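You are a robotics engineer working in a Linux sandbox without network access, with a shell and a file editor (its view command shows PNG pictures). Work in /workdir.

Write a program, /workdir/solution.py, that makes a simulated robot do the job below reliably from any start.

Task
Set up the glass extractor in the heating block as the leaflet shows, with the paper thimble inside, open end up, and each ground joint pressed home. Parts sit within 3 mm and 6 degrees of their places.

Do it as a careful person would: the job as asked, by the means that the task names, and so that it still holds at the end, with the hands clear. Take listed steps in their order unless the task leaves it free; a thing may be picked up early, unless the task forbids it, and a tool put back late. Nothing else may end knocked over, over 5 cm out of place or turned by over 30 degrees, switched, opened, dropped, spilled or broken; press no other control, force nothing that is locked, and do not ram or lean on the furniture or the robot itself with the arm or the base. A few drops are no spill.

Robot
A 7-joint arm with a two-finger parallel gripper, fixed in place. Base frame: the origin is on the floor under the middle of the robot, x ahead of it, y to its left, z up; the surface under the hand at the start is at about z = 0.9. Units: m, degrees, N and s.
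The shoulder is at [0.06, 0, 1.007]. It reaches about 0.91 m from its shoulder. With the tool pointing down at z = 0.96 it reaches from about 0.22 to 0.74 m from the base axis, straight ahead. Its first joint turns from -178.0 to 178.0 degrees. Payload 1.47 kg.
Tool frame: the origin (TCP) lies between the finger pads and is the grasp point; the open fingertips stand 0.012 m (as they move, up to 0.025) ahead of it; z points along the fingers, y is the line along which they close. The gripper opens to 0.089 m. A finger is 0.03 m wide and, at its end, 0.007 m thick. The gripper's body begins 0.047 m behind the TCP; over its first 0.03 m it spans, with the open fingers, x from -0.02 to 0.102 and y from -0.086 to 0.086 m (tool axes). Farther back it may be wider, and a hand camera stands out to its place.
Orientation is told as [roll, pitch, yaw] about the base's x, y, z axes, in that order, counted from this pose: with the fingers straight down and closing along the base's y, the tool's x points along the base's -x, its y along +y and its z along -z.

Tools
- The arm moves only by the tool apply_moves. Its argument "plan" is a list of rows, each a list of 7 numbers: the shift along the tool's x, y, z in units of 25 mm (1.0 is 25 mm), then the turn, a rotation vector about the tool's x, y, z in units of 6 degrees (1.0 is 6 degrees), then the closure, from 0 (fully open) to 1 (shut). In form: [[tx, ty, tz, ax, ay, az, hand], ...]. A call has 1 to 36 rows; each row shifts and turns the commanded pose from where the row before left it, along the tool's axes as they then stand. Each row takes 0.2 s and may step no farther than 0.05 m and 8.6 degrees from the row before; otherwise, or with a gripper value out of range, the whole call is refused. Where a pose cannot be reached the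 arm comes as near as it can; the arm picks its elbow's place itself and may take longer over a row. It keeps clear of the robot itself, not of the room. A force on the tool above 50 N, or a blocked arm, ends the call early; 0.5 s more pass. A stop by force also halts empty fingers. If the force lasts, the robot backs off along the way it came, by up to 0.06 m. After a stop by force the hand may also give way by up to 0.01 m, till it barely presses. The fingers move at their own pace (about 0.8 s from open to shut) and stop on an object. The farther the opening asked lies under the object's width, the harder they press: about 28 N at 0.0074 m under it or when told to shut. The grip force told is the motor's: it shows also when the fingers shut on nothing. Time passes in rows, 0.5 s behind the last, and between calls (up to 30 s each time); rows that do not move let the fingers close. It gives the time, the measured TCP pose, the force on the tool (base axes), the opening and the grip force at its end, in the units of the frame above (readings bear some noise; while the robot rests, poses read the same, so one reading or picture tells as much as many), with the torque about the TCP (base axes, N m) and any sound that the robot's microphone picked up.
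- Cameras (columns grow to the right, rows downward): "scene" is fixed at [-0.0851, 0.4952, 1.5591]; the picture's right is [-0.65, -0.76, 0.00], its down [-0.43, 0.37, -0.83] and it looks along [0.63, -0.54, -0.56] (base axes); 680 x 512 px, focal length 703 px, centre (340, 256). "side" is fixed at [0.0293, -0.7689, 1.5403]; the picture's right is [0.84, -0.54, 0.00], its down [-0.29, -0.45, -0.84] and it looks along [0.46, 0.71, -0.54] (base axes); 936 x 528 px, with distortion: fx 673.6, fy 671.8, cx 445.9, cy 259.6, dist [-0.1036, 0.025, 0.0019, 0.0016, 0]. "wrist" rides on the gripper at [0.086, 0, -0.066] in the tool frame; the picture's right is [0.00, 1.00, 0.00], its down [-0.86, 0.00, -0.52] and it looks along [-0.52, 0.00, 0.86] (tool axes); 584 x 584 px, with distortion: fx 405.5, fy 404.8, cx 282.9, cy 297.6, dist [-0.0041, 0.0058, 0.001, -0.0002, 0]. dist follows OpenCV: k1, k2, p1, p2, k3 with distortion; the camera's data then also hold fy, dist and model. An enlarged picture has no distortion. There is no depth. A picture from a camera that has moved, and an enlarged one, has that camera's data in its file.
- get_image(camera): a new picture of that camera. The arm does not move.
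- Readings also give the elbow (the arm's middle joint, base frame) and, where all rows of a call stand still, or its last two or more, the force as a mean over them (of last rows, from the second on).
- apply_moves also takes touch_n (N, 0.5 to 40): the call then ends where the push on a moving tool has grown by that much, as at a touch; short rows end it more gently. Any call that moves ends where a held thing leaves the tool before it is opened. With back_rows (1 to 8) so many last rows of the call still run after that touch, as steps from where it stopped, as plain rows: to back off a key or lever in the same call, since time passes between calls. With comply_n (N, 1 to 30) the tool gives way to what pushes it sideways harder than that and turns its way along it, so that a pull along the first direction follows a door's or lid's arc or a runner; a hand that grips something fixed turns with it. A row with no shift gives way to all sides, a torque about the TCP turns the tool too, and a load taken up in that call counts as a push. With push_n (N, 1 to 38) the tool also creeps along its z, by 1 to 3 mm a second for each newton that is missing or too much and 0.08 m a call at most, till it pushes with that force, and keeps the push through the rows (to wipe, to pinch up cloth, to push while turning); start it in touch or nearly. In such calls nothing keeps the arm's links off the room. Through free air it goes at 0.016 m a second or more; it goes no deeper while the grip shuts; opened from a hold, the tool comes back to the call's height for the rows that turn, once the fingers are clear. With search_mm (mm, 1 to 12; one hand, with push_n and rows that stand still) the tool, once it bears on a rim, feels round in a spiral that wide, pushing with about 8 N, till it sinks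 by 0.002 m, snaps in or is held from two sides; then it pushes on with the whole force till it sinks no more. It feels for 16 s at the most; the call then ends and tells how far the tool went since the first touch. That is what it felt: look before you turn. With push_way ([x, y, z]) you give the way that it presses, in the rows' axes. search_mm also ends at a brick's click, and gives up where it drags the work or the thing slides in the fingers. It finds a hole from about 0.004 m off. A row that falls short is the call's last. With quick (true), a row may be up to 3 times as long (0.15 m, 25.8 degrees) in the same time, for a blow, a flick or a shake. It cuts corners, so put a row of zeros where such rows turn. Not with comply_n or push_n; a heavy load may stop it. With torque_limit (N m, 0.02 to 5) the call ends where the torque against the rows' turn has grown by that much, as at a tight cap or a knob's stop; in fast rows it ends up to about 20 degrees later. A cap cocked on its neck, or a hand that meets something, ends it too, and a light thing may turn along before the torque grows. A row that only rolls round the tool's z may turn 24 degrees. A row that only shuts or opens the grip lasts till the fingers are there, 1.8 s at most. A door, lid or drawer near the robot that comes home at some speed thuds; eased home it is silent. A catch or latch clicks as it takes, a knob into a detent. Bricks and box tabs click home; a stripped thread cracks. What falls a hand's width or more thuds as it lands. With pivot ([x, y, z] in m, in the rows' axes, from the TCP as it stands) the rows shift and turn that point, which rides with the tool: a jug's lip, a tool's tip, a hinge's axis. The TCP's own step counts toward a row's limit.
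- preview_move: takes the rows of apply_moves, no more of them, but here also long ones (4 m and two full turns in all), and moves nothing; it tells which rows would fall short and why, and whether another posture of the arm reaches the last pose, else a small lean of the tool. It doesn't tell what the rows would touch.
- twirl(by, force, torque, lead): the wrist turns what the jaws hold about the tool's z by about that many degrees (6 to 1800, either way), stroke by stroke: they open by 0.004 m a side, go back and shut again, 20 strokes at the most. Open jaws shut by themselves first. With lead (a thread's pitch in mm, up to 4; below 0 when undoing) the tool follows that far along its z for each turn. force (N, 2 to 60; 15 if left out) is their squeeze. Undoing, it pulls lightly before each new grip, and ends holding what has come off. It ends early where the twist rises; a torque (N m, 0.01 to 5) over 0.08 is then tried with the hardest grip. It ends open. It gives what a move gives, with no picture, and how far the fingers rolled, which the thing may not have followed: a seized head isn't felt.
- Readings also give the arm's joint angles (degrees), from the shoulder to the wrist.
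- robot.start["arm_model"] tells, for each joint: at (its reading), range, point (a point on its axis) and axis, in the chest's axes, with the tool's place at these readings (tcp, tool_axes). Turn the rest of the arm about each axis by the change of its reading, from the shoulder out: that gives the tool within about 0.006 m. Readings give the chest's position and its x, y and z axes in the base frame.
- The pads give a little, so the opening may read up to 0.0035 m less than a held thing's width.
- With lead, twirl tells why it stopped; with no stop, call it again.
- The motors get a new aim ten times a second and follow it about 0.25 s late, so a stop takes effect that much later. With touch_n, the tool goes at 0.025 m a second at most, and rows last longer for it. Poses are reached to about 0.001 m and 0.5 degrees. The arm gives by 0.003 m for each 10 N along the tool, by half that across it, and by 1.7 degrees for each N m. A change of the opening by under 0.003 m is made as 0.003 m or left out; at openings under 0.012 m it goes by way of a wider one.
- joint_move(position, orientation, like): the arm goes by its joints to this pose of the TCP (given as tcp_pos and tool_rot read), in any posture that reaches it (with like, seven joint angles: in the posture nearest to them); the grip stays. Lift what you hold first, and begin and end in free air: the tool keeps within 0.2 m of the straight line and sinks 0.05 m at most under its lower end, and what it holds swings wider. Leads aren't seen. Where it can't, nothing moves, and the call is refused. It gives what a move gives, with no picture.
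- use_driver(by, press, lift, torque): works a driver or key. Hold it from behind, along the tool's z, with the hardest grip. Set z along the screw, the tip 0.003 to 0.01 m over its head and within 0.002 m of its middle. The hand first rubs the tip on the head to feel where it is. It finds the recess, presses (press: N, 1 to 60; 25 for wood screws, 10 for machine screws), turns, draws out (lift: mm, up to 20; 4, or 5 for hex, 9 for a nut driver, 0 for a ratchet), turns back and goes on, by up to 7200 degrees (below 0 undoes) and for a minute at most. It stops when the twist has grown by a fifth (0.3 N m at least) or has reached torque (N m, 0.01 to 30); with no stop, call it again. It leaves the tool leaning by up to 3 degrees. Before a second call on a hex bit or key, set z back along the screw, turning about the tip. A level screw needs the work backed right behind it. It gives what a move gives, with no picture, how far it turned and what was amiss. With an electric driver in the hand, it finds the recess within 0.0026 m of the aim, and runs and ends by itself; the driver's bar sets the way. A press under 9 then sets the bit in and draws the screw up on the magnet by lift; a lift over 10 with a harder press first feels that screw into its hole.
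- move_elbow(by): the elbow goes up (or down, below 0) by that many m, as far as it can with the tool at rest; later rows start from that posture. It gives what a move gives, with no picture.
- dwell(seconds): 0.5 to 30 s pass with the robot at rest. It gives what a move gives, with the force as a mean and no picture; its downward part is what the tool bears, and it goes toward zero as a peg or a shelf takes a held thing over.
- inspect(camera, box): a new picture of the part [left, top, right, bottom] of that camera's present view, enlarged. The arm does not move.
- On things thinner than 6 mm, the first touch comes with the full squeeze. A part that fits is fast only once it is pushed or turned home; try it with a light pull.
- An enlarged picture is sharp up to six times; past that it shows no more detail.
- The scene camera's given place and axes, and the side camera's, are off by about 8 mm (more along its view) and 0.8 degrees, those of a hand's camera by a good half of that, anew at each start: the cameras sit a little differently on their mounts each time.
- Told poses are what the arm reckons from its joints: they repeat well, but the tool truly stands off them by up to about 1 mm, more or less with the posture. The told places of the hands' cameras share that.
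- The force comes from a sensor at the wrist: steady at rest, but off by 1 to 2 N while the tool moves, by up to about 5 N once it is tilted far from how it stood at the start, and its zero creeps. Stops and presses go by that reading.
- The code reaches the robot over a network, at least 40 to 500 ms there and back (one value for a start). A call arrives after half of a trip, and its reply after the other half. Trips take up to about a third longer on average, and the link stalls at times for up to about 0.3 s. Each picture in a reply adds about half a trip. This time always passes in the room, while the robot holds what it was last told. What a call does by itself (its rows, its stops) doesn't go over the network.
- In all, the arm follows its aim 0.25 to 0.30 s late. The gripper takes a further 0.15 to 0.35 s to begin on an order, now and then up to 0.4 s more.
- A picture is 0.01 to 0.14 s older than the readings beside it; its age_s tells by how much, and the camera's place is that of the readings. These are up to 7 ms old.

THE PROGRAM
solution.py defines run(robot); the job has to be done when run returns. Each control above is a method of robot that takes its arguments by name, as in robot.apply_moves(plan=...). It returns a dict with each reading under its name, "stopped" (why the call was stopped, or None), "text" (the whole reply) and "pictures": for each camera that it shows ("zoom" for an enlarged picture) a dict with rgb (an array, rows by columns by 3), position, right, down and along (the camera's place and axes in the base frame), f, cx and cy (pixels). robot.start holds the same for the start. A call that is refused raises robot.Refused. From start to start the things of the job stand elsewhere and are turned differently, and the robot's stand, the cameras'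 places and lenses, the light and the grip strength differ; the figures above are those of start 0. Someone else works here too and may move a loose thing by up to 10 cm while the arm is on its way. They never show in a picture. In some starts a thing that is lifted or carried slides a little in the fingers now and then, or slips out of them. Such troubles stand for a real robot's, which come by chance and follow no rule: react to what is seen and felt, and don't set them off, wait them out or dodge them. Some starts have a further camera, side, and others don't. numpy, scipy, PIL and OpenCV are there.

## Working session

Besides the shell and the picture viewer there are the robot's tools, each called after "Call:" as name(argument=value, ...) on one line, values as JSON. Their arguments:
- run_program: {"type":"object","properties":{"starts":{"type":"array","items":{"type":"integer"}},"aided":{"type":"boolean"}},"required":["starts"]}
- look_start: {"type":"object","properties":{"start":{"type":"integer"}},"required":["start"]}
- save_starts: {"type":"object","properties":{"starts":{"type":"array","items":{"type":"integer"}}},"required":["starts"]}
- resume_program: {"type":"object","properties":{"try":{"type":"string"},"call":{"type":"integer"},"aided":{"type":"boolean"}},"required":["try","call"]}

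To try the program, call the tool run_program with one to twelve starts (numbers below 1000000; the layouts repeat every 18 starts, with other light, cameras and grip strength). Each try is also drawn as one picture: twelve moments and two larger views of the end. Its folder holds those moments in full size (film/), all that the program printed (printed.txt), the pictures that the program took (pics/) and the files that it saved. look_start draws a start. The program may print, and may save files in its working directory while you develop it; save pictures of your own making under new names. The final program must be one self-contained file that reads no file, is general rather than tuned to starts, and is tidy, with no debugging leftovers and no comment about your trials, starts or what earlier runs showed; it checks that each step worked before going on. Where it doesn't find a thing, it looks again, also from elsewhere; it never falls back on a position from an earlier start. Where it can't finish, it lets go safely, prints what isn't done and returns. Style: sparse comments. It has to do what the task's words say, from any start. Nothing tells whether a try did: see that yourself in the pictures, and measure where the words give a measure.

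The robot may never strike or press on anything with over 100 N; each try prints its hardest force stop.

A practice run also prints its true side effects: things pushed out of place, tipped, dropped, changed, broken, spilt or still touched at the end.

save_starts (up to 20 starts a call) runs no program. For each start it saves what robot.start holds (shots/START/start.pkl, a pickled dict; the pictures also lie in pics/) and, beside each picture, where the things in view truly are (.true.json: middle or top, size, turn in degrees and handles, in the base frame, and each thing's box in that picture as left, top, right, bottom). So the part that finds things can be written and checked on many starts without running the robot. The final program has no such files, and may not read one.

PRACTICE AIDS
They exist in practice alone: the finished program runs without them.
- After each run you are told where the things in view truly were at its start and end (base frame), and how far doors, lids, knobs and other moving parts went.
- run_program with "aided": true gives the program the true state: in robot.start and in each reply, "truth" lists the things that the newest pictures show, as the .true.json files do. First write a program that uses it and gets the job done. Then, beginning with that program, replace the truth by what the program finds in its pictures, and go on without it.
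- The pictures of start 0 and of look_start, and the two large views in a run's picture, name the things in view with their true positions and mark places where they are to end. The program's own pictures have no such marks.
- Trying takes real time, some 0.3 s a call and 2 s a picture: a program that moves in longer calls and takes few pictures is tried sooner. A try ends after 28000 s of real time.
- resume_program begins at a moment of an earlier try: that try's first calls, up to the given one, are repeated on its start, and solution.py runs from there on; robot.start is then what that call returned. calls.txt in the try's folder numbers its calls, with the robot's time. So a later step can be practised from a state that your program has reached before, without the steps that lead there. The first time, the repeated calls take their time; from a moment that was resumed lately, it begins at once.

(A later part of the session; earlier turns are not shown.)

```bash
cd /workdir; cat src/c_vision.py src/d_arm.py
```

```text
class View:
    """A picture with its camera; doubt is how far (m) the camera may truly be from where it is thought."""

    def __init__(self, picture, mount_error=np.eye(4), table_colour=None, doubt=0.0004):
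        self.rgb = picture['rgb']
        self.told = frame(picture['position'], picture['along'], picture['right'])
        self.camera = self.told @ mount_error
        self.f, self.centre, self.doubt = picture['f'], np.array([picture['cx'], picture['cy']]) - 0.5, doubt
        self.size = np.array(self.rgb.shape[1::-1])
        self.covered = np.zeros(self.rgb.shape[:2], np.uint8)
        self.smooth = cv2.GaussianBlur(self.rgb.astype(np.float32), (0, 0), 0.8)
        self.gx, self.gy = (cv2.Sobel(self.smooth, -1, *d, scale=0.125) for d in ((1, 0), (0, 1)))
        self.noise = max(float(np.median(np.abs(self.gx))) * 1.5, 0.25)
        self.table_colour = np.median(np.log(self.smooth + 3), (0, 1)) if table_colour is None else table_colour
        self.cache = {}

    def project(self, points):
        p = local(self.camera, points)
        return self.f * p[..., :2] / np.maximum(p[..., 2:], 0.02) + self.centre

    def scale(self, point):
        return self.f / max(local(self.camera, point)[2], 0.05)

    def shows(self, points):
        u, v = np.round(self.project(points)).astype(int).T
        inside = (u >= 0) & (v >= 0) & (u < self.size[0]) & (v < self.size[1])
        return inside & (self.covered[np.clip(v, 0, self.size[1] - 1), np.clip(u, 0, self.size[0] - 1)] == 0)

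    def cover(self, points):
        """Leaves the part of the picture that these points span out of account."""
        points = points[local(self.camera, points)[:, 2] > 0.02]
        if len(points) > 2:
            hull = cv2.convexHull(np.clip(self.project(points), -9999, 9999).astype(np.int32))
            cv2.fillConvexPoly(self.covered, hull, 1)
            cv2.polylines(self.covered, [hull], True, 1, 7)
            self.cache.clear()

    def colour(self, name):
        r, g, b = np.moveaxis(np.log(self.smooth + 3) - self.table_colour, -1, 0)
        red, blue = r - g, b - g
        tests = {'wood': (red - 0.1, -blue - 0.15, 0.7 - red), 'red': ((red - 0.45) / 2,), 'blue': ((blue - red - 0.5) / 3,),
                 'teal': ((-red - 0.06) * 1.5, blue + 0.25, 0.2 - g), 'green': (-red - 0.06, (-blue - 0.3) / 2), 'white': (blue - 0.05,)}
        return np.clip(np.min(tests[name], 0) / 0.1, 0, 1)

    def sharp_edges(self):
        """Directions of sharp edges as doubled angles, of a length up to 1; soft shadows give none."""
        if 'sharp' not in self.cache:
            gx, gy = (g - cv2.GaussianBlur(g, (0, 0), 2) for g in (self.gx, self.gy))
            xx, yy, xy = (cv2.GaussianBlur((a * b).mean(2), (0, 0), 1.2) for a, b in ((gx, gx), (gy, gy), (gx, gy)))
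            power = xx + yy
            usual = np.median(power[self.covered == 0]) + 0.02
            way = np.dstack([xx - yy, 2 * xy]) / (power + 4 * usual + 0.2 * cv2.dilate(power, np.ones((7, 7))))[..., None]
            self.cache['sharp'] = 1.2 * way * (self.covered == 0)[..., None]
        return self.cache['sharp']

    def field(self, kind, blur):
        """Edge directions, glints or a colour, spread over so many pixels, with a border of zeros."""
        blur = 1.4 ** round(np.log(max(blur, 0.7)) / np.log(1.4))
        if (kind, blur) not in self.cache:
            way = self.sharp_edges()
            size = np.linalg.norm(way, axis=2, keepdims=True)
            if kind == 'edges':
                spread = cv2.GaussianBlur(np.dstack([way * size, size ** 2]), (0, 0), blur)
                out = spread[..., :2] / (spread[..., 2:] + 0.12)
            elif kind == 'glints':
                out = np.clip(cv2.GaussianBlur(size, (0, 0), 4 + blur) * 4 - 0.6, 0, 1)
            else:
                out = np.minimum(cv2.GaussianBlur(self.colour(kind) * (self.covered == 0), (0, 0), blur + 1) * 1.5, 1)
            out = np.dstack([out, self.covered == 0]).astype(np.float32)
            self.cache[kind, blur] = np.pad(out, ((1, 1), (1, 1), (0, 0)))
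        return self.cache[kind, blur]

    def pick(self, field, p):
        depth = np.maximum(p[..., 2], 0.02)
        u, v = (np.clip(p[..., k] / depth * self.f + (self.centre[k] + 1.5), 0, self.size[k] + 1).astype(np.int32) for k in (0, 1))
        return field.reshape(-1, field.shape[2]).take(v * field.shape[1] + u, 0)

    def evidence(self, shape, poses, tolerance, every=1):
        """How well the picture bears out each pose (about -0.2 to 0.8), and the share of the thing in sight."""
        blur = tolerance * self.scale(np.median(poses[:, :3, 3], 0))
        seen_from = (np.linalg.inv(self.camera) @ poses).astype(np.float32)
        eye = -np.einsum('nji,nj->ni', seen_from[:, :3, :3], seen_from[:, :3, 3])
        points, tangents, weight = shape.outline(eye, every)
        p, t = placed(seen_from, points), tangents @ seen_from[:, :3, :3].transpose(0, 2, 1)
        du, dv = (t[..., k] * p[..., 2] - t[..., 2] * p[..., k] for k in (0, 1))
        found = self.pick(self.field('edges', blur), p)
        match = ((dv * dv - du * du) * found[..., 0] - 2 * du * dv * found[..., 1]) / (du * du + dv * dv + 1e-14)
        whole = (shape.edges[:, 12].sum() * (0.8 if shape.glass else 1) + np.where(shape.walls[:, 9] == 0, 1, 0.6) @ np.maximum(shape.walls[:, 10], 0)) / every
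        score = (weight * (match - 0.2) * found[..., 2]).sum(1) / whole
        weight = np.maximum(weight, 0)
        for colour, spots, share in shape.spots:
            tint = self.pick(self.field(colour, blur), placed(seen_from, spots.astype(np.float32)))
            score += share * ((tint[..., 0] - 0.3) * tint[..., 1]).mean(1)
        return score, (weight * found[..., 2]).sum(1) / (weight.sum(1) + 1e-9)

    def offsets(self, shape, T, width):
        """Outline points, the way in which each can be measured, how far off the edge lies there, and how surely."""
        points, tangents, weight = (a[0] for a in shape.outline(local(T, self.camera[None, :3, 3])))
        points, tangents = placed(T, points), tangents @ T[:3, :3].T
        keep = (weight > 0) & self.shows(points)
        if keep.sum() < 4:
            return np.zeros((0, 3)), np.zeros((0, 3)), np.zeros(0), np.zeros(0)
        points, tangents, weight = points[keep], tangents[keep], weight[keep]
        scale = self.scale(points.mean(0))
        at = self.project(points)
        along = unit(self.project(points + 1e-4 * tangents) - at)
        across = along[:, ::-1] * [-1, 1]
        sigma = max(width * scale, 1.0)
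        steps = np.linspace(-2.5, 2.5, 2 * int(2.5 * sigma + 3) + 1) * sigma
        strip = np.linspace(-1, 1, 5) * np.clip(0.0015 * scale, 2, 7)
        where = at[:, None, None] + steps[:, None, None] * across[:, None, None] + strip[:, None] * along[:, None, None]
        where = where.reshape(len(at), -1, 2).astype(np.float32)
        gx, gy = (cv2.remap(g, where, None, cv2.INTER_LINEAR).reshape(len(at), len(steps), 5, 3).mean(2) for g in (self.gx, self.gy))
        over, beside = (((gx * d[:, :1, None] + gy * d[:, 1:, None]) ** 2).mean(2) for d in (across, along))
        power = np.maximum(over - 3 * beside, 0)
        strength = power / (power + 3 * self.noise ** 2 + 0.25 * power.max(1, keepdims=True))
        pull = strength ** 2 * np.exp(-0.5 * (steps / sigma) ** 2)
        total = pull.sum(1) * (steps[1] - steps[0])
        offset = pull @ steps / (pull.sum(1) + 1e-9)
        gradient = np.stack([((self.project(points + 1e-4 * e) - at) * across).sum(1) for e in np.eye(3)], 1) / 1e-4
        return points, gradient / scale, offset / scale, weight * total / (total + 0.25)


def support(shape, poses, views, tolerance, every=1):
    """Mean evidence over the views that show the thing."""
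    score, seen = np.zeros((2, len(poses)))
    centres = middle(shape, poses)
    for view in views:
        slack = 0.5 * shape.span * view.scale(centres.mean(0))
        inside = np.flatnonzero((np.abs(view.project(centres) - view.size / 2) < view.size / 2 + slack).all(1))
        for batch in np.array_split(inside, len(inside) // 600 + 1) if len(inside) else ():
            evidence, share = view.evidence(shape, poses[batch], tolerance, every)
            score[batch] += evidence
            seen[batch] += share
    return score / np.maximum(seen, 0.85) ** 0.8 * min(len(views), 2) ** -0.2


def middle(shape, T):
    return placed(T, shape.middle)[..., 0, :]


def best_apart(shape, poses, scores, count, apart):
    marks = np.c_[middle(shape, poses), 0.03 * poses[:, :3, 2], 0.015 * poses[:, :3, 0] * bool(getattr(shape, 'rods', True))]
    order, chosen = np.argsort(-scores)[:count * 60], []
    while len(order) and len(chosen) < count:
        chosen.append(order[0])
        order = order[np.linalg.norm(marks[order] - marks[order[0]], axis=1) > apart]
    return poses[chosen], scores[chosen]


def climb(shape, poses, views, tolerances, tries=60):
    """Random hill climbing from each pose."""
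    ways = [liberty(shape, T) for T in poses]
    for tolerance in tolerances:
        twists = np.array([RANDOM.normal(size=(tries, len(w))) @ w for w in ways]) * tolerance / MM
        twists *= np.r_[0, RANDOM.uniform(0.2, 1.2, tries - 1)][:, None]
        trials = twisted(np.repeat(poses, tries, 0), twists.reshape(-1, 6), np.repeat(middle(shape, poses), tries, 0))
        scores = support(shape, trials, views, tolerance).reshape(-1, tries)
        poses = trials.reshape(-1, tries, 4, 4)[np.arange(len(poses)), scores.argmax(1)]
    return poses, scores.max(1)


def fit(things, views, widths=(2, 1.4, 1, 0.7, 0.5, 0.5), mount=None):
    """Least squares on the edges of (shape, pose, freedom) triples.

    With mount, the hand camera's mounting error and a common height of the things are fitted too.
    """
    ends = np.cumsum([0] + [len(ways) for _, _, ways in things])
    common = ends[-1] + 3 * len(views)
    x = np.zeros(common + 7)
    mount_doubt, height_doubt = np.array([0.005] * 3 + [0.01] * 3), 0.002
    cameras = [view.camera for view in views]

    def poses():
        return [shifted(twisted(T, x[a:b] @ ways, middle(shape, T)), UP * x[-1] * height_doubt)
                for (shape, T, ways), a, b in zip(things, ends, ends[1:])]

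    def correction():
        return twisted(np.eye(4), x[common:-1] * mount_doubt, 0)

    for width in np.repeat(widths, 2) * MM:
        normal, right = np.eye(len(x)), -x
        for k, view in enumerate(views):
            own = slice(ends[-1] + 3 * k, ends[-1] + 3 * k + 3)
            view.camera = shifted(cameras[k] @ correction(), x[own] * view.doubt)
            for (shape, _, ways), T, a, b in zip(things, poses(), ends, ends[1:]):
                points, way, offset, weight = view.offsets(shape, T, width)
                rows = np.zeros((len(points), len(x)))
                rows[:, a:b] = np.c_[way, np.cross(points - middle(shape, T), way)] @ ways.T
                rows[:, own] = -way * view.doubt
                if mount is not None:
                    seen = way @ view.camera[:3, :3]
                    rows[:, common:-1] = -np.c_[seen, np.cross(local(view.camera, points), seen)] * mount_doubt
                    rows[:, -1] = way[:, 2] * height_doubt
                weight = weight / (1 + (offset / width) ** 2) / (width + 0.0003) ** 2
                normal, right = normal + rows.T @ (rows * weight[:, None]), right + rows.T @ (weight * offset)
        x = x + np.linalg.solve(normal, right)
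    scores = [support(shape, T[None], views, 0.5 * MM)[0] for (shape, _, _), T in zip(things, poses())]
    for view, camera in zip(views, cameras):
        view.camera = camera @ correction()
    return poses(), scores, None if mount is None else mount @ correction()


class Arm:
    """The arm's joints; postures and poses come in batches."""

    def __init__(self, start):
        model = start['arm_model']
        chest = np.array(start['chest axes'])
        self.points = np.array(model['point']) @ chest + start['chest position']
        self.axes = unit(np.array(model['axis']) @ chest)
        to_zero = self.links(-np.radians([model['at']]))
        self.points, self.axes = (a[0] for a in self.joints(to_zero))
        self.tool = to_zero[0, 6] @ tool_pose(start)
        self.low, self.high = np.radians(model['range']).T + [[0.1], [-0.1]]
        self.low[[1, 3]] = np.radians([-60, 44])

    def links(self, q):
        cross = np.cross(np.eye(3), self.axes[:, None])
        turn = np.eye(3) + np.sin(q)[..., None, None] * cross + (1 - np.cos(q))[..., None, None] * (cross @ cross)
        links = np.tile(np.eye(4), (len(q), 7, 1, 1))
        links[..., :3, :3] = turn
        links[..., :3, 3] = self.points - np.einsum('njab,jb->nja', turn, self.points)
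        for j in range(1, 7):
            links[:, j] = links[:, j - 1] @ links[:, j]
        return links

    def joints(self, links):
        turn = links[..., :3, :3]
        return np.einsum('njab,jb->nja', turn, self.points) + links[..., :3, 3], np.einsum('njab,jb->nja', turn, self.axes)

    def tool_at(self, q):
        return self.links(q)[:, 6] @ self.tool

    def solve(self, goals, q, steps=25):
        """The postures next to q that give these tool poses, and whether they do."""
        q, miss = np.clip(q, self.low, self.high), np.ones(len(q))
        busy = np.arange(len(q))
        for _ in range(steps):
            links = self.links(q[busy])
            (points, axes), now = self.joints(links), links[:, 6] @ self.tool
            turn = np.einsum('nab,nb->na', now[:, :3, :3], turn_between(now, goals[busy]))
            error = np.c_[goals[busy, :3, 3] - now[:, :3, 3], 0.3 * turn]
            miss[busy] = np.linalg.norm(error, axis=1)
            jacobian = np.concatenate([np.cross(axes, now[:, None, :3, 3] - points), 0.3 * axes], 2)
            ease = np.tile([1, 1, 0.6, 1, 1, 1, 1], (len(busy), 1))
            for _ in range(2):
                eased = jacobian * ease[..., None]
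                step = ease * (eased @ np.linalg.solve(eased.transpose(0, 2, 1) @ eased + 3e-4 * np.eye(6), error[..., None]))[..., 0]
                ease = ease * np.where(step > 0, q[busy] < self.high, q[busy] > self.low)
            step *= 0.4 / np.maximum(np.abs(step).max(1, keepdims=True), 0.4)
            q[busy] = np.clip(q[busy] + step, self.low, self.high)
            busy = busy[miss[busy] > 0.0005]
            if not len(busy):
                break
        return q, miss < 0.001

    def postures(self, goals):
        """Postures for these tool poses, each with the index of its pose."""
        wrist = goals[:, :3, 3] - 0.25 * goals[:, :3, 2] - self.points[0]
        index = np.flatnonzero(np.linalg.norm(wrist, axis=1) < 0.73)
        if not len(index):
            return np.zeros((0, 7)), index
        wrist = wrist[index]
        bend = np.arccos(np.clip(np.linalg.norm(wrist, axis=1) / 0.66, 0, 0.95))
        q = np.zeros((len(index), 7))
        q[:, 0], q[:, 1], q[:, 3] = azimuth(wrist), np.arccos(unit(wrist)[:, 2]) - bend - 0.2, 0.4 + 2 * bend
        basis = frame(0.0, self.axes[4], np.cross(self.axes[5], self.axes[4]))[:3, :3]
        rest = self.links(q)[:, 3, :3, :3].transpose(0, 2, 1) @ goals[index, :3, :3] @ self.tool[:3, :3].T
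        q[:, 4:] = Rotation.from_matrix(basis.T @ rest @ basis).as_euler('ZYZ')
        flipped = q * [1, 1, 1, 1, 1, -1, 1] + [0, 0, 0, 0, np.pi, 0, np.pi]
        index = np.tile(index, 2)
        q, found = self.solve(goals[index], wrap(np.vstack([q, flipped])))
        return q[found], index[found]

    def strain(self, q):
        """Grows as a posture gets awkward."""
        room = np.minimum(q - self.low, self.high - q)
        return (0.4 * np.abs(q[:, 2]) + 0.15 * q[:, 4] ** 2 + 2.5 * np.maximum(0.3 - room, 0).sum(1)
                + 2 * np.maximum(0.35 - np.abs(q[:, 5]), 0))

    def bulk(self, q):
        """Tool poses, spheres round the forearm and the wrist, and the rods that the hand has to keep clear of."""
        links = self.links(q)
        points, axes = self.joints(links)
        wrist = points[:, 4]
        centres = ([wrist - back * axes[:, 4] for back in np.linspace(0.06, 0.34, 6)]
                   + [points[:, 3], points[:, 6], wrist + 0.04 * axes[:, 5], wrist - 0.04 * axes[:, 5]])
        rods = [(points[:, 0] - 0.3 * UP, points[:, 0], 0.1), (points[:, 0], points[:, 3], 0.08), (centres[5], wrist, 0.05)]
        return links[:, 6] @ self.tool, np.stack(centres, 1), rods


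def tips_ahead(opening):
    return np.sqrt(0.055 ** 2 - (opening / 2 - 0.009) ** 2) - 0.030


FINGER = np.array([(x, y, 0, 0) for x, y in zip(*grid(np.linspace(-15, 15, 5), [0, 7]))]
                  + [(x, 0, -back, 0) for x, back in zip(*grid([-15, 15], [7, 14, 21, 28, 36, 45]))]
                  + [(x, r, -back, r) for back, r, count in ((5, 5, 4), (13, 7, 3), (23, 8.5, 3), (35, 10, 2), (52, 15, 1))
                     for x in np.linspace(r - 15, 15 - r, count)]) * MM
FINGER_OUTLINE = np.array([(x, y, z) for x in (-17, 17) for y, z in ((-1.5, 2), (9, 2), (17, -10), (36, -55), (-1.5, -55))]) * MM
PALM = np.array([(0, -25, -88, 24), (0, 0, -88, 24), (0, 25, -88, 24), (0, 0, -122, 46), (0, 0, -160, 52), (0, 0, -205, 56),
                 (-45, 0, -130, 36), (92, 0, -77, 28), (72, 0, -102, 18), (55, 0, -122, 18)]) * MM


def hand(opening):
    """Spheres (x, y, z, radius) that fill the hand, in the tool frame: one finger, the other, then the rest."""
    half = opening / 2
    finger = np.vstack([FINGER + [0, half, tips_ahead(opening), 0], (0, half + 0.024, -0.06, 0.02),
                        (0, half / 2 + 0.032, -0.085, 0.022), (0, half / 2 + 0.016, -0.05, 0.008)])
    return np.vstack([finger, finger * [1, -1, 1, 1], PALM])


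class Bench:
    """Where the things are thought to be."""

    def __init__(self, arm):
        self.arm, self.poses, self.level, self.reach = arm, {}, 0.9, 0.86

    def gaps(self, points, without=()):
        """Distances to the nearest thing, exact up to some centimetres."""
        gap = np.minimum(points[..., 2] - self.level,
                         np.maximum(self.reach - np.hypot(points[..., 0], points[..., 1]), points[..., 2] - self.level - 0.45))
        for shape, T in self.poses.items():
            if shape not in without:
                near = ((points - middle(shape, T)) ** 2).sum(-1) < (shape.span + 0.08) ** 2
                gap[near] = np.minimum(gap[near], shape.distance(local(T, points[near])))
        return gap

    def room(self, poses, spheres, without=()):
        return (self.gaps(placed(poses, spheres[..., :3]), without) - spheres[..., 3]).min(-1)

    def arm_room(self, q):
        tool, centres, rods = self.arm.bulk(q)
        spheres = hand(OPEN)
        spheres = spheres[(spheres[:, 3] > 0.006) & (spheres[:, 2] > -0.14)]
        own = [(rod_gap(placed(tool, spheres[:, :3]), a[:, None], b[:, None]) - spheres[:, 3]).min(1) - r for a, b, r in rods]
        return np.min([self.gaps(centres).min(1) - 0.065, *own], 0)

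    def route(self, start, goal, load, carried=None):
        """Postures to pass so that the load's spheres touch nothing, and a carried axis leans no more than it must."""
        ends = np.array([start, goal])
        rise = np.r_[np.linspace(0, 0.25, 11), RANDOM.uniform(0, 0.3, 69)]
        shift = (RANDOM.normal(size=(80, 2, 3)) * np.maximum(np.arange(80) - 10, 0)[:, None, None] * 0.002).clip(-0.25, 0.25)
        tools = self.arm.tool_at(ends)
        height = tools[:, 2, 3]
        shift[..., 2] = np.maximum(shift[..., 2] + height.min() + rise[:, None] * 1.5 - height, 0)
        vias = self.arm.solve(shifted(tools, shift).reshape(-1, 4, 4), np.tile(ends, (80, 1)), 12)[0].reshape(80, 2, 7)
        vias[0] = ends
        for via in vias:
            corners = np.vstack([start, via, goal])
            corners = corners[np.r_[True, np.abs(np.diff(corners, axis=0)).max(1) > 0.02]]
            corners = np.vstack([corners[:max(len(corners) - 1, 1)], goal])
            path = subdivided(corners, 0.03)
            tools = self.arm.tool_at(path)
            room = np.minimum(self.room(tools, load), self.arm_room(path) + 0.015)
            gone = np.linalg.norm(tools[:, None, :3, 3] - tools[[0, -1], :3, 3], axis=2)
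            need = np.minimum((room[[0, -1]] - 0.002 + 0.15 * gone).min(1), 0.018)
            lean = np.zeros(2) if carried is None else np.arccos(np.clip(tools[:, 2, :3] @ carried, -1, 1))
            if (room >= need).all() and lean.max() < lean[[0, -1]].max() * 1.3 + 0.3:
                return subdivided(corners, np.array([0.9, 0.6, 0.9, 0.7, 1.1, 0.9, 2.2]))[1:]
        return None


def subdivided(corners, step):
    legs = [np.linspace(a, b, int(np.abs((b - a) / step).max()) + 2)[1:] for a, b in zip(corners, corners[1:])]
    return np.vstack([corners[0], *legs])
```

```bash
cd /workdir; cat src/e_robot.py src/f_find.py src/x_collect.py src/x_survey.py src/dbg.py src/viz.py; cat tmp/common.py
```

```text
class Worker:
    """Moves the arm among the known things and takes pictures."""

    def __init__(self, robot):
        self.robot, self.reading = robot, robot.start
        self.arm = Arm(robot.start)
        self.bench = Bench(self.arm)
        self.lens = View(robot.start['pictures']['wrist'])
        self.mount, self.mount_error = np.linalg.inv(self.tool) @ self.lens.told, np.eye(4)
        self.table_colour = None
        self.opening, self.held, self.in_hand, self.held_width = OPEN, None, None, 0.0

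    @property
    def tool(self):
        return tool_pose(self.reading)

    @property
    def posture(self):
        return np.radians(self.reading['joint angles'])

    def load(self):
        if not self.held:
            return hand(self.opening)
        return np.vstack([hand(self.held_width), np.c_[placed(self.in_hand, self.held.skin), np.zeros(len(self.held.skin))]])

    def call(self, control, **arguments):
        self.reading = getattr(self.robot, control)(**arguments)
        if self.held and ('left the tool' in self.reading['text'] or self.reading['grip_width'] < self.held_width - 0.003):
            part, self.held = self.held, None
            self.bench.poses[part] = self.tool @ self.in_hand
            raise Lost(part)
        return self.reading

    def rows(self, plan, **options):
        closure = 1 - self.opening / OPEN
        return self.call('apply_moves', plan=[[*map(float, row), float(closure)] for row in plan], **options)

    def set_opening(self, opening):
        self.opening = min(opening, OPEN)
        return self.rows(np.zeros((3, 6)))['grip_width']

    def slide(self, goal, step=0.02, **options):
        """Moves the tool in a straight line and tells whether it got there."""
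        start = self.tool
        shift, turn = local(start, goal[:3, 3]), turn_between(start, goal)
        count = int(min(max(np.linalg.norm(shift) / step, np.linalg.norm(turn) / 0.1), 35)) + 1
        shifts = Rotation.from_rotvec(np.outer(np.arange(count), turn / count)).inv().apply(shift / count)
        self.rows(np.c_[shifts / 0.025, np.tile(np.degrees(turn) / 6 / count, (count, 1))], **options)
        return np.linalg.norm(self.tool[:3, 3] - goal[:3, 3]) < 0.0025

    def travel(self, goal, posture):
        """Goes to a tool pose round everything that is known, and tells whether it got there."""
        carried = self.in_hand[:3, 2] if self.held else None
        path = self.bench.route(self.posture, posture, self.load(), carried)
        if path is None:
            return False
        for q, T in zip(path, [*self.arm.tool_at(path)[:-1], goal]):
            turn = Rotation.from_matrix(T[:3, :3] @ TOOL_DOWN).as_euler('xyz', degrees=True)
            try:
                self.call('joint_move', position=T[:3, 3].tolist(), orientation=turn.tolist(), like=np.degrees(q).tolist())
            except self.robot.Refused:
                return False
            if self.reading['stopped']:
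                raise Trouble('the arm was stopped on its way')
            if np.abs(self.posture - q).max() > 0.5:
                return False
        return True

    def picture(self, at, half):
        """The square of the hand camera's view round a pixel, enlarged."""
        half = np.clip(half, self.lens.size / 12, self.lens.size / 2)
        at = np.clip(at, half, self.lens.size - half)
        time.sleep(0.15)
        zoom = self.robot.inspect(camera='wrist', box=[int(b) for b in (*(at - half), *(at + half))])['pictures']['zoom']
        view = View(zoom, self.mount_error, self.table_colour)
        outline = FINGER_OUTLINE + [0, self.reading['grip_width'] / 2, tips_ahead(self.reading['grip_width'])]
        for side in (1, -1):
            view.cover(placed(self.tool, outline * [1, side, 1]))
        return view

    def picture_of(self, centre, span):
        self.lens.camera = self.tool @ self.mount @ self.mount_error
        return self.picture(self.lens.project(centre), span * self.lens.scale(centre))

    def tiles(self):
        return [self.picture(self.lens.size * at, self.lens.size / 4) for at in np.transpose(grid([0.25, 0.75], [0.25, 0.75]))]

    def go_to_see(self, cameras, costs):
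        """Takes the hand camera to the handiest of these poses and gives its index."""
        goals = cameras @ np.linalg.inv(self.mount)
        free = np.flatnonzero(np.isfinite(costs))
        free = free[self.bench.room(goals[free], self.load()) > 0.02]
        q, index = self.arm.postures(goals[free])
        index = free[index]
        if len(q):
            costs = costs[index] + self.arm.strain(q) + 0.25 * np.abs(q - self.posture) @ [1, 1, 1, 1, 0.8, 0.8, 0.4]
            costs[self.bench.arm_room(q) < 0.005] = np.inf
            for k in np.argsort(costs)[:8]:
                if np.isfinite(costs[k]) and self.travel(goals[index[k]], q[k]):
                    return index[k]
        raise Trouble('there is no place to look from')

    def close_ups(self, shape, T, count=2, dip=65, margin=0.025):
        """Pictures of a thing from several sides, looking down by about dip degrees."""
        centre, span = middle(shape, T), shape.span + margin
        way, down, roll, distance = grid(circle(12), np.radians([25, 40, 52, 64, 76, 88]), circle(4), 0.11 + span * np.array([1.1, 1.6]))
        sight = heading(way) * np.cos(down)[:, None] - np.outer(np.sin(down), UP)
        right = Rotation.from_rotvec(sight * roll[:, None]).apply(heading(way + np.pi / 2))
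        cameras = frame(centre - sight * distance[:, None], sight, right)
        marks = placed(T, shape.middle * [[0.4], [1], [2]])
        rays = marks[:, None] - sight[:, None, None] * np.linspace(0.01, 0.2, 14)[:, None]
        others = [s for s in self.bench.poses if s is shape or self.bench.poses[s][2, 3] < T[2, 3] - 0.005 and s.glass]
        hidden = (self.bench.gaps(rays, others).min(2) < 0.004).sum(1)
        costs = 1.5 * hidden + np.abs(np.degrees(down) - dip) / 25 + 4 * distance
        views = []
        for _ in range(count):
            k = self.go_to_see(cameras, costs)
            views.append(self.picture_of(centre, span))
            costs = costs + np.maximum(55 - np.degrees(np.arccos(np.clip(sight @ sight[k], -1, 1))), 0) / 6
        return views

    def overview(self):
        """Pictures from straight above, in an arc round the place that the scene camera looks at."""
        scene = View(self.robot.start['pictures']['scene']).camera
        shoulder = self.arm.points[0] * [1, 1, 0]
        ahead = azimuth(scene[:3, 3] + scene[:3, 2] * (self.bench.level - scene[2, 3]) / scene[2, 2] - shoulder)
        ways = ahead + np.radians([-36, -12, 12, 36])
        views = []
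        for way in ways if self.posture[0] < ahead else ways[::-1]:
            out, roll = grid([0.53, 0.5, 0.46], np.radians([-90, -75, -105]))
            cameras = frame(shoulder + out[:, None] * heading(way) + UP * (self.bench.level + 0.43), -UP, heading(way + roll))
            self.go_to_see(cameras, -20 * out + np.abs(roll + np.pi / 2))
            views += self.tiles()
        return views

SLIDING = freedom(np.eye(3)[:2] * MM)
TURNING = freedom(np.eye(3)[:2] * MM, [UP * 0.008])


def upright(T):
    return T[2, 2] > 0.95


def liberty(shape, T):
    """Ways in which a thing that rests so may be off, scaled to about 1 mm."""
    if not isinstance(shape, Part):
        return freedom(np.eye(3)[:2] * MM, [UP * 1.3 * MM / shape.span])
    axis = T[:3, 2]
    roll = [axis * 0.1] if shape.rods else []
    if T[2, 2] > 0.9999:
        return freedom(np.eye(3)[:2] * MM, roll)
    across = unit(np.cross(axis, UP))
    return freedom([1.5 * MM * axis, MM * across, 0.25 * MM * UP], [0.025 * np.cross(axis, across), 0.008 * across, *roll])


def standing(shape, spots):
    return frame(spots, UP, heading(RANDOM.uniform(0, 2 * np.pi, len(spots))))


def lying(part, spots, pitch=0.0):
    """Poses with random turns whose middle is one radius above each spot."""
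    turn, roll = RANDOM.uniform(0, 2 * np.pi, (2, len(spots)))
    axis = heading(turn) * np.cos(pitch + 0 * turn)[:, None] + np.outer(np.sin(pitch + 0 * turn), UP)
    side = Rotation.from_rotvec(axis * roll[:, None]).apply(heading(turn + np.pi / 2))
    return frame(spots + UP * (part.radius - MM) - axis * part.length / 2, axis, side)


def rolled(shape, poses, count):
    return (poses[:, None] @ frame(0.0, UP, heading(circle(count)))).reshape(-1, 4, 4)


def search(shape, poses, views, tolerance, count=4):
    """The best few of many guesses, each improved, with their scores."""
    bare = getattr(shape, 'bare', shape)
    poses, _ = best_apart(bare, poses, support(bare, poses, views, tolerance, 3), 40 * count, 2 * tolerance)
    poses, scores = climb(bare, poses, views, tolerance * np.array([0.9, 0.6]), 30)
    poses, _ = best_apart(bare, poses, scores, 4 * count, 2 * tolerance)
    if bare is not shape:
        ends = twisted(poses, np.c_[0 * poses[:, :3, 3], np.pi * poses[:, :3, 0]], middle(shape, poses))
        poses = np.vstack([poses, ends[ends[:, 2, 2] > -0.9]])
        poses = rolled(shape, climb(bare, poses, views, tolerance * np.array([0.9, 0.6, 0.4]))[0], 24)
        poses, _ = best_apart(shape, poses, support(shape, poses, views, 0.5 * tolerance), 6 * count, 2 * tolerance)
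    poses, scores = climb(shape, poses, views, tolerance * np.array([0.6, 0.45, 0.35, 0.3]))
    return best_apart(shape, poses, scores, count, 5 * tolerance)

import pickle
NAMES={'heating block':BLOCK,'extraction flask':FLASK,'paper thimble':THIMBLE,'extractor body':BODY,'coil condenser':CONDENSER,'drying tube':TUBE,'glassware holder':HOLDER,'leaflet':LEAFLET}
def true_pose(t):
    s=NAMES[t['name']]; c=np.array(t['centre']); x=heading(np.radians(t['yaw']))
    if t['tilt']<20:
        off={BODY:0.004*x,CONDENSER:0.0125*np.cross(UP,x)}.get(s,0)
        return frame(np.r_[c[:2],t['foot_top_z'][0]]-off,UP,x)
    z=np.cross(x,UP)
    return frame(c-z*s.length/2,z,x)
class Spy:
    def __init__(s,r): s.r=r; s.start=r.start; s.Refused=r.Refused; s.truth={t['name']:t for t in r.start.get('truth',[])}; s.pics=[]; s.tag='start'
    def __getattr__(s,n):
        def f(**k):
            try: out=getattr(s.r,n)(**k)
            except s.Refused as e: print('REFUSED',n,e,np.round(k.get('position',0),3),np.round(k.get('like',0))); raise
            for t in out.get('truth',[]) or []: s.truth[t['name']]=t
            if n=='joint_move':
                d=np.abs(np.array(out['joint angles'])-k['like']).max()
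                if d>25 or out['stopped']: print('like off',round(d),np.round(k['like']),out['joint angles'],out['stopped'])
            if n=='inspect': s.pics.append((s.tag,s.w.reading,out['pictures']['zoom'],dict(s.truth)))
            return out
        return f
def run(robot):
    spy=Spy(robot); w=Worker(spy); spy.w=w
    try:
        spy.tag='survey'; w.overview()
        for t in spy.truth.values():
            if t['name'] in NAMES: w.bench.poses[NAMES[t['name']]]=true_pose(t)
        print(len(spy.truth),'known')
        for s,n,dip in((BLOCK,4,52),(HOLDER,2,65),(FLASK,2,65),(THIMBLE,2,65),(TUBE,2,65),(BODY,2,65),(CONDENSER,2,65)):
            spy.tag=s.name
            try: w.close_ups(s,w.bench.poses[s],n,dip)
            except Trouble as e: print(s.name,e)
    finally:
        pickle.dump((robot.start,spy.pics),open('log.pkl','wb'))
import pickle
NAMES={'heating block':BLOCK,'extraction flask':FLASK,'paper thimble':THIMBLE,'extractor body':BODY,'coil condenser':CONDENSER,'drying tube':TUBE,'glassware holder':HOLDER,'leaflet':LEAFLET}
def true_pose(t):
    s=NAMES[t['name']]; c=np.array(t['centre']); x=heading(np.radians(t['yaw']))
    if t['tilt']<20:
        off={BODY:0.004*x,CONDENSER:0.0125*np.cross(UP,x)}.get(s,0)
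        return frame(np.r_[c[:2],t['foot_top_z'][0]]-off,UP,x)
    z=np.cross(x,UP)
    return frame(c-z*s.length/2,z,x)
class Spy:
    def __init__(s,r): s.r=r; s.start=r.start; s.Refused=r.Refused; s.truth={t['name']:t for t in r.start.get('truth',[])}; s.pics=[]; s.tag='start'
    def __getattr__(s,n):
        def f(**k):
            try: out=getattr(s.r,n)(**k)
            except s.Refused as e: print('REFUSED',n,e,np.round(k.get('position',0),3),np.round(k.get('like',0))); raise
            for t in out.get('truth',[]) or []: s.truth[t['name']]=t
            if n=='joint_move':
                d=np.abs(np.array(out['joint angles'])-k['like']).max()
                if d>25 or out['stopped']: print('like off',round(d),np.round(k['like']),out['joint angles'],out['stopped'])
            if n=='inspect': s.pics.append((s.tag,s.w.reading,out['pictures']['zoom'],dict(s.truth)))
            return out
        return f
def run(robot):
    spy=Spy(robot); w=Worker(spy); spy.w=w; spy.tag='survey'; t=time.time(); w.overview()
    pickle.dump((robot.start,spy.pics),open('log.pkl','wb'))
import sys,pickle,time
sys.path.insert(0,'/workdir/src')
from viz import *
def draw(view,items,col=(0,255,0)):
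    im=view.rgb.copy()
    im[view.covered>0]=im[view.covered>0]//2+np.array([0,0,60],np.uint8)
    for shape,T in items:
        p,t,w=(a[0] for a in shape.outline(local(T,view.camera[None,:3,3])))
        p=placed(T,p); t=t@T[:3,:3].T
        a=view.project(p); d=unit(view.project(p+t*1e-4)-a)*3
        for i in np.where(w>0)[0]:
            if np.abs(a[i]).max()<3000: cv2.line(im,tuple(((a[i]-d[i])*16).astype(int)),tuple(((a[i]+d[i])*16).astype(int)),col,1,cv2.LINE_AA,4)
    return im
def tell(shape,T):
    z=T[:3,2]; tilt=np.degrees(np.arccos(np.clip(z[2],-1,1)))
    return '%s mid %s tilt %.1f top-az %.1f x-az %.1f x-up %.1f y-up %.1f'%(shape.name,middle(shape,T).round(4),tilt,np.degrees(azimuth(z)),np.degrees(azimuth(T[:3,0])),np.degrees(np.arcsin(T[2,0])),np.degrees(np.arcsin(T[2,1])))
import cv2, numpy as np
def mont(ims,n,name,scale=1):
    h=max(i.shape[0] for i in ims); w=max(i.shape[1] for i in ims)
    out=np.zeros(((len(ims)+n-1)//n*h,n*w,3),np.uint8)
    for j,im in enumerate(ims):
        if im.ndim==2: im=cv2.cvtColor(im,cv2.COLOR_GRAY2RGB)
        out[j//n*h:j//n*h+im.shape[0],j%n*w:j%n*w+im.shape[1]]=im
    if scale!=1: out=cv2.resize(out,None,fx=scale,fy=scale,interpolation=cv2.INTER_AREA)
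    cv2.imwrite(name,out[...,::-1])
def rectify(p,o,u,v,ur,vr,s=8,grid=True):
    """plane through o spanned by u,v; ranges in mm; s px per mm"""
    U,V=np.meshgrid(np.arange(ur[0]*s,ur[1]*s)/s,np.arange(vr[0]*s,vr[1]*s)/s)
    X=np.array(o)+U[...,None]*1e-3*np.array(u)+V[...,None]*1e-3*np.array(v)-p['position']
    z=X@p['along']
    im=cv2.remap(p['rgb'],(p['cx']-0.5+p['f']*(X@p['right'])/z).astype('f4'),(p['cy']-0.5+p['f']*(X@p['down'])/z).astype('f4'),cv2.INTER_CUBIC)
    if grid:
        ov=im.copy()
        for a in range(ur[0],ur[1]):
            if a%10==0: cv2.line(ov,((a-ur[0])*s,0),((a-ur[0])*s,9999),(0,255,255),1); cv2.putText(im,str(a),((a-ur[0])*s+2,12),0,0.45,(255,0,255),1);cv2.putText(ov,str(a),((a-ur[0])*s+2,12),0,0.45,(255,0,255),1)
        for a in range(vr[0],vr[1]):
            if a%10==0: cv2.line(ov,(0,(a-vr[0])*s),(9999,(a-vr[0])*s),(0,255,255),1); cv2.putText(im,str(a),(2,(a-vr[0])*s-2),0,0.45,(255,0,255),1);cv2.putText(ov,str(a),(2,(a-vr[0])*s-2),0,0.45,(255,0,255),1)
        im=cv2.addWeighted(im,0.75,ov,0.25,0)
    return im
import os; os.environ['OPENBLAS_NUM_THREADS']='1'
for f in ['a_geo','b_parts','c_vision','d_arm','e_robot','dbg']+(['f_find'] if os.path.exists('/workdir/src/f_find.py') else []): exec(open(f'/workdir/src/{f}.py').read())
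exec(open('/workdir/src/x_collect.py').read().split('class Spy')[0])
cv2.setNumThreads(1)
np.set_printoptions(precision=2,suppress=True,linewidth=170)
TC=[None]
def mkview(l,M=np.eye(4),doubt=0.0004):
    v=View(l[2],M,TC[0],doubt); T=tool_pose(l[1]); w=l[1]['grip_width']
    for side in (1,-1): v.cover(placed(T,(FINGER_OUTLINE+[0,w/2,tips_ahead(w)])*[1,side,1]))
    return v
def load(n):
    st,L=pickle.load(open(f'/workdir/data/{n}.pkl','rb'))
    TC[0]=np.median([View(l[2]).table_colour for l in L[:4]],0)
    return st,L,{NAMES[k]:t for k,t in L[-1][3].items() if k in NAMES}
def pmap(f,xs):
    import multiprocessing as mp
    with mp.Pool(2) as p: return p.map(f,xs,1)
```

View /workdir/start0/pics/000_scene.png

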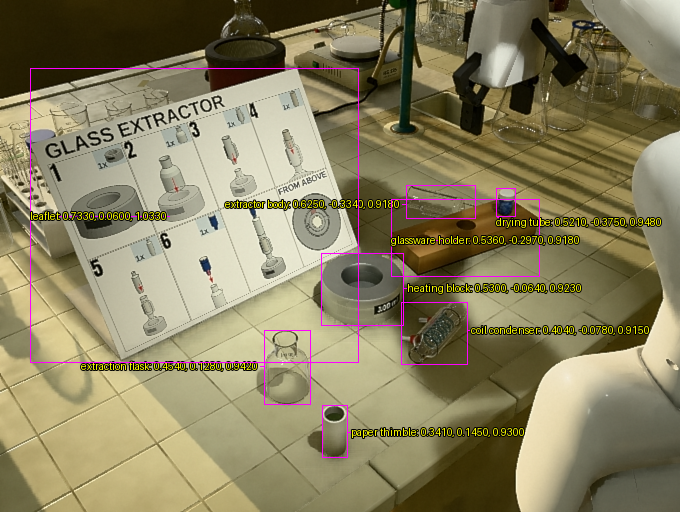

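```bash
cd /workdir; for f in t7 t8 t10 t13; do echo "# $f"; cat tmp/$f.py; done; cat src/exp.py; cat show.sh; ls runs | tail -5; ls data
```

```text
# t7
exec(open('tmp/common.py').read())
def spots(views,n):
    c=np.array([v.camera[:3,3] for v in views]); lo,hi=c.min(0)-0.3,c.max(0)+0.3
    p=RANDOM.uniform(lo,hi,(int(n*np.prod((hi-lo)[:2])),3)); p[:,2]=0.9
    r=np.hypot(p[:,0],p[:,1])
    return p[(r>0.28)&(r<0.95)]
def one(n):
    st,L,tr=load(n); P={s:true_pose(t) for s,t in tr.items()}
    vs=[mkview(l) for l in L[:4]]; txt='%2d'%n
    for s,dens,tol in ((BLOCK,2e4,6),(HOLDER,1e5,7),(LEAFLET,1e5,8)):
        t=time.time(); sp=spots(vs,dens); poses=standing(s,sp)
        if s is LEAFLET: poses=frame(sp,UP,heading(azimuth(sp)-np.pi/2+RANDOM.uniform(-0.7,0.7,len(sp))))
        T,S=search(s,poses,vs,tol*MM,3)
        e=np.linalg.norm(T[:,:2,3]-P[s][:2,3],axis=1)*1000; dy=np.degrees(wrap(azimuth(T[0,:3,0])-azimuth(P[s][:3,0])))
        txt+=' | %s %s e%.0f y%.0f %.1fs'%(s.name[:4],S,e[0],dy*(s is not BLOCK),time.time()-t)
    print(txt,flush=True)
pmap(one,range(18))
# t8
exec(open('tmp/t7.py').read().split('def one')[0])
def one(n):
    st,L,tr=load(n); P={s:true_pose(t) for s,t in tr.items()}
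    t0={NAMES[k]:t for k,t in L[3][3].items() if k in NAMES}; P={s:true_pose(t) for s,t in t0.items()}
    vs=[mkview(l) for l in L[:4]]; txt='%2d'%n
    big=[BLOCK,HOLDER,LEAFLET]
    R,S,M=fit([(s,P[s],liberty(s,P[s])*10) for s in big],vs,(6,4,3,2,1.4,1),mount=np.eye(4))
    def cov(s,T):
        for v in vs: v.cover(placed(T,s.skin))
    cov(LEAFLET,R[2]); cov(BLOCK,R[0])
    for s,dens,tol in ((TUBE,1e5,3),(CONDENSER,2e5,4),(FLASK,1e5,3),(THIMBLE,1e5,2.5),(BODY,5e5,3)):
        t=time.time(); sp=spots(vs,dens)
        if s is TUBE: sp[:,2]=0.921
        poses=lying(s,sp) if s.rods else standing(s,sp)
        T,S=search(s,poses,vs,tol*MM,3)
        e=np.linalg.norm((middle(s,T)-t0[s]['centre'])[:,:2],axis=1)*1000
        txt+=' | %s %s e%s %.0fs'%(s.name[:4],S,e.astype(int) if e[0]>18 else int(e[0]),time.time()-t)
        cov(s,T[0])
        if s is TUBE: cov(HOLDER,R[1])
        if s.rods: res[s.name]=T[0]
    print(txt,flush=True)
    return res.copy()
res={}
pickle.dump(pmap(one,range(18)),open('data/coarse.pkl','wb'))
# t10
exec(open('tmp/common.py').read())
cal=pickle.load(open('data/cal.pkl','rb'))
def one(n):
    st,L,tr=load(n); txt='%2d'%n; res={}; ims=[]
    for s in (BODY,CONDENSER):
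        t=time.time(); vs=[mkview(l,cal[n][0]) for l in L if l[0]==s.name]
        sp=np.array(tr[s]['centre'])+RANDOM.normal(size=(6000,3))*0.012; sp[:,2]=0.9
        T,S=search(s,lying(s,sp),vs,3*MM,3)
        out=[fit([(s,t_,liberty(s,t_)*3)],vs,(1.4,1,0.7,0.5,0.5)) for t_ in T]
        out.sort(key=lambda o:-o[1][0]); T=out[0][0][0]; res[s.name]=T
        c=placed(T,np.array([[0.004,0,0.06]] if s is BODY else [[0,0.0125,0.0595]]))[0]
        txt+=' | %s %s e%s dyaw%4.0f dtilt%5.1f up %4.0f %.0fs'%(s.name[:4],np.array([o[1][0] for o in out]),((c-tr[s]['centre'])*1000).round(1),np.degrees(wrap(azimuth(T[:3,0])-np.radians(tr[s]['yaw']))),np.degrees(np.arccos(T[2,2]))-tr[s]['tilt'],np.degrees(np.arcsin(T[2,0 if s is BODY else 1])),time.time()-t)
        ims+=[draw(v,[(s,T)]) for v in vs]
    print(txt,flush=True)
    return res,ims
r=pmap(one,range(18))
pickle.dump([a for a,b in r],open('data/fine.pkl','wb')); pickle.dump([b for a,b in r],open('tmp/ims.pkl','wb'))
# t13
exec(open('tmp/t7.py').read().split('def one')[0])
cal=pickle.load(open('data/cal.pkl','rb')); fine=pickle.load(open('data/fine.pkl','rb'))
NS=[2,3,4,5,6,10,13,15,17]
def one(n):
    st,L,tr=load(n); L=pickle.load(open(f"data/z{n}.pkl","rb"))[1]; vs=[mkview(l,cal[n][0]) for l in L]; P={**cal[n][1],**fine[n]}; P['leaflet']=true_pose(tr[LEAFLET])
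    for s in (LEAFLET,BLOCK,HOLDER,FLASK,THIMBLE,TUBE,CONDENSER):
        for v in vs: v.cover(placed(P[s.name],s.skin))
    s=BODY; bare=s.bare; T=P[s.name]; tol=3*MM
    poses=lying(s,spots(vs,5e5)); c=middle(s,T)
    def good(p): return (np.linalg.norm(middle(s,p)-c,axis=1)<0.015)&(np.abs(p[:,:3,2]@T[:3,2])>0.97)
    def rank(p,sc):
        g=good(p); 
        return ('%4d %.2f/%.2f'%((sc[~g]>sc[g].max()).sum(),sc[g].max(),sc[~g].max() if (~g).any() else 0)) if g.any() else 'lost'
    sc=support(bare,poses,vs,tol,3); txt='%2d '%n+rank(poses,sc)
    poses,sc=best_apart(bare,poses,sc,120,2*tol); txt+=' | '+rank(poses,sc)
    poses,sc=climb(bare,poses,vs,tol*np.array([0.9,0.6]),30); txt+=' | '+rank(poses,sc)
    poses,sc=climb(bare,poses,vs,tol*np.array([0.5,0.35]),30); txt+=' | '+rank(poses,sc)
    txt+=' true %.2f'%support(bare,T[None],vs,0.001)[0]
    print(txt,flush=True)
    g=good(poses); return {s.name:poses[~g][sc[~g].argmax()]}
pickle.dump(dict(zip(NS,pmap(one,NS))),open('data/coarse.pkl','wb'))
class Bot:
    def __init__(s,robot):
        s.robot=robot; s.r=robot.start; s.h=0; s.log=[]
        if 'arm_model' in robot.start: s.arm=Arm(robot.start)
        else: s.arm=Arm(pickle.load(open('/workdir/shots/%d/start.pkl'%START,'rb')))
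    def show(s,tag,r):
        s.r=r
        ex=[l[:150] for l in r['text'].split('\n') if l.split(':')[0] not in ('time_s','tcp_pos','tool_rot','ft_force','torque','grip_width','grip_force','joint angles','elbow','chest position','chest axes','mean force') and not l.startswith('joints allow')]
        if ex or tag not in('go','jm'): print(tag,r['tcp_pos'],r['tool_rot'],'F',r.get('mean force',r['ft_force']),'w',r['grip_width'],r['grip_force'],*[e.replace('the force on the tool changed by as much as was asked; the commanded pose now lies on the row','TOUCH')[:(40 if 'as much as' in e else 150)] for e in ex])
        return r
    def T(s): return pose(s.r)
    def go(s,B,h=None,step=0.03,tag='go',**k):
        if h is not None: s.h=h
        return s.show(tag,s.robot.apply_moves(plan=rows(s.T(),B,s.h,step),**k))
    def by(s,d,**k):
        B=s.T(); B[:3,3]+=d; return s.go(B,**k)
    def grip(s,w):
        s.h=float(np.clip(1-w/0.089,0,1)); return s.show('grip',s.robot.apply_moves(plan=[[0,0,0,0,0,0,s.h]]*3))
    def jm(s,T):
        q0=np.radians(s.r['joint angles']); az=np.arctan2(T[1,3],T[0,3]-0.06)
        seeds=np.array([[az,-0.2,0,1.6,a,1.5,b] for a in(-1,0,1) for b in (-2.5,-1.2,0,1.2,2.5)])
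        q,ok=s.arm.ik(np.tile(T,(len(seeds),1,1)),seeds)
        c=np.abs(q[:,2])+0.3*np.abs(q[:,4])+0.2*np.abs(q[:,6])+100*~ok
        q=q[np.argmin(c)]
        r=s.robot.joint_move(position=[float(x) for x in T[:3,3]],orientation=rpy(T),like=[float(x) for x in np.degrees(q)])
        return s.show('jm',r)
    def pic(s,cam,X,size,tag=''):
        p=s.robot.start['pictures'][cam] if cam!='wrist' and cam in s.robot.start.get('pictures',{}) else None
        if cam=='wrist':
            C=s.T()@CAM; p=dict(position=C[:3,3],right=C[:3,0],down=C[:3,1],along=C[:3,2],f=405,cx=283,cy=297)
        elif p is None: p=pickle.load(open('/workdir/shots/%d/start.pkl'%START,'rb'))['pictures'][cam]
        u,v=proj(p,X)[0]; h=p['f']*size/2/((np.array(X)-p['position'])@p['along'])
        r=s.robot.inspect(camera=cam,box=[int(max(0,u-h)),int(max(0,v-h)),int(min(u+h,584 if cam=="wrist" else 680)),int(min(v+h,584 if cam=="wrist" else 512))])
        s.log.append((tag,s.r,r['pictures']['zoom'],r.get('truth')))
        for t in r.get('truth',[]):
            if tag and tag in t['name']: print('   ',t['name'],t['centre'],t['yaw'],t['tilt'],t['foot_top_z'])
        pickle.dump(s.log,open('log.pkl','wb'))
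def frame(p,z,x):
    z=np.array(z,float); z/=np.linalg.norm(z); x=np.array(x,float); x-=z*(x@z); x/=np.linalg.norm(x)
    T=np.eye(4); T[:3,:3]=np.array([x,np.cross(z,x),z]).T; T[:3,3]=p; return T
def dr(a): a=np.radians(a); return np.array([np.cos(a),np.sin(a),0])
UP=np.array([0,0,1.])

def carry(G,A,B): return B@np.linalg.inv(A)@G
def up(T,h): T=T.copy(); T[2,3]+=h; return T
d=$(ls -d runs/* | tail -1); echo $d; cat $d/printed.txt | sed "s/'//g; s/, mean force: None//; s/, stopped: None//"
python3 -c "
import sys; sys.path.insert(0,'src')
from viz import *; import pickle
L=pickle.load(open('$d/log.pkl','rb'))
ims=[l[2]['rgb'] for l in L]
ims=[i[:,max(0,(i.shape[1]-584)//2):][:,:584] for i in ims]
mont(ims,5,'tmp/a.png',0.65)
"
016_start2
016_start3
016_start4
016_start5
016_start6
0.pkl
1.pkl
10.pkl
11.pkl
12.pkl
13.pkl
14.pkl
15.pkl
16.pkl
17.pkl
2.pkl
3.pkl
4.pkl
5.pkl
6.pkl
7.pkl
8.pkl
9.pkl
cal.pkl
coarse.pkl
fine.pkl
z10.pkl
z13.pkl
z15.pkl
z17.pkl
z2.pkl
z3.pkl
z4.pkl
z5.pkl
z6.pkl
```

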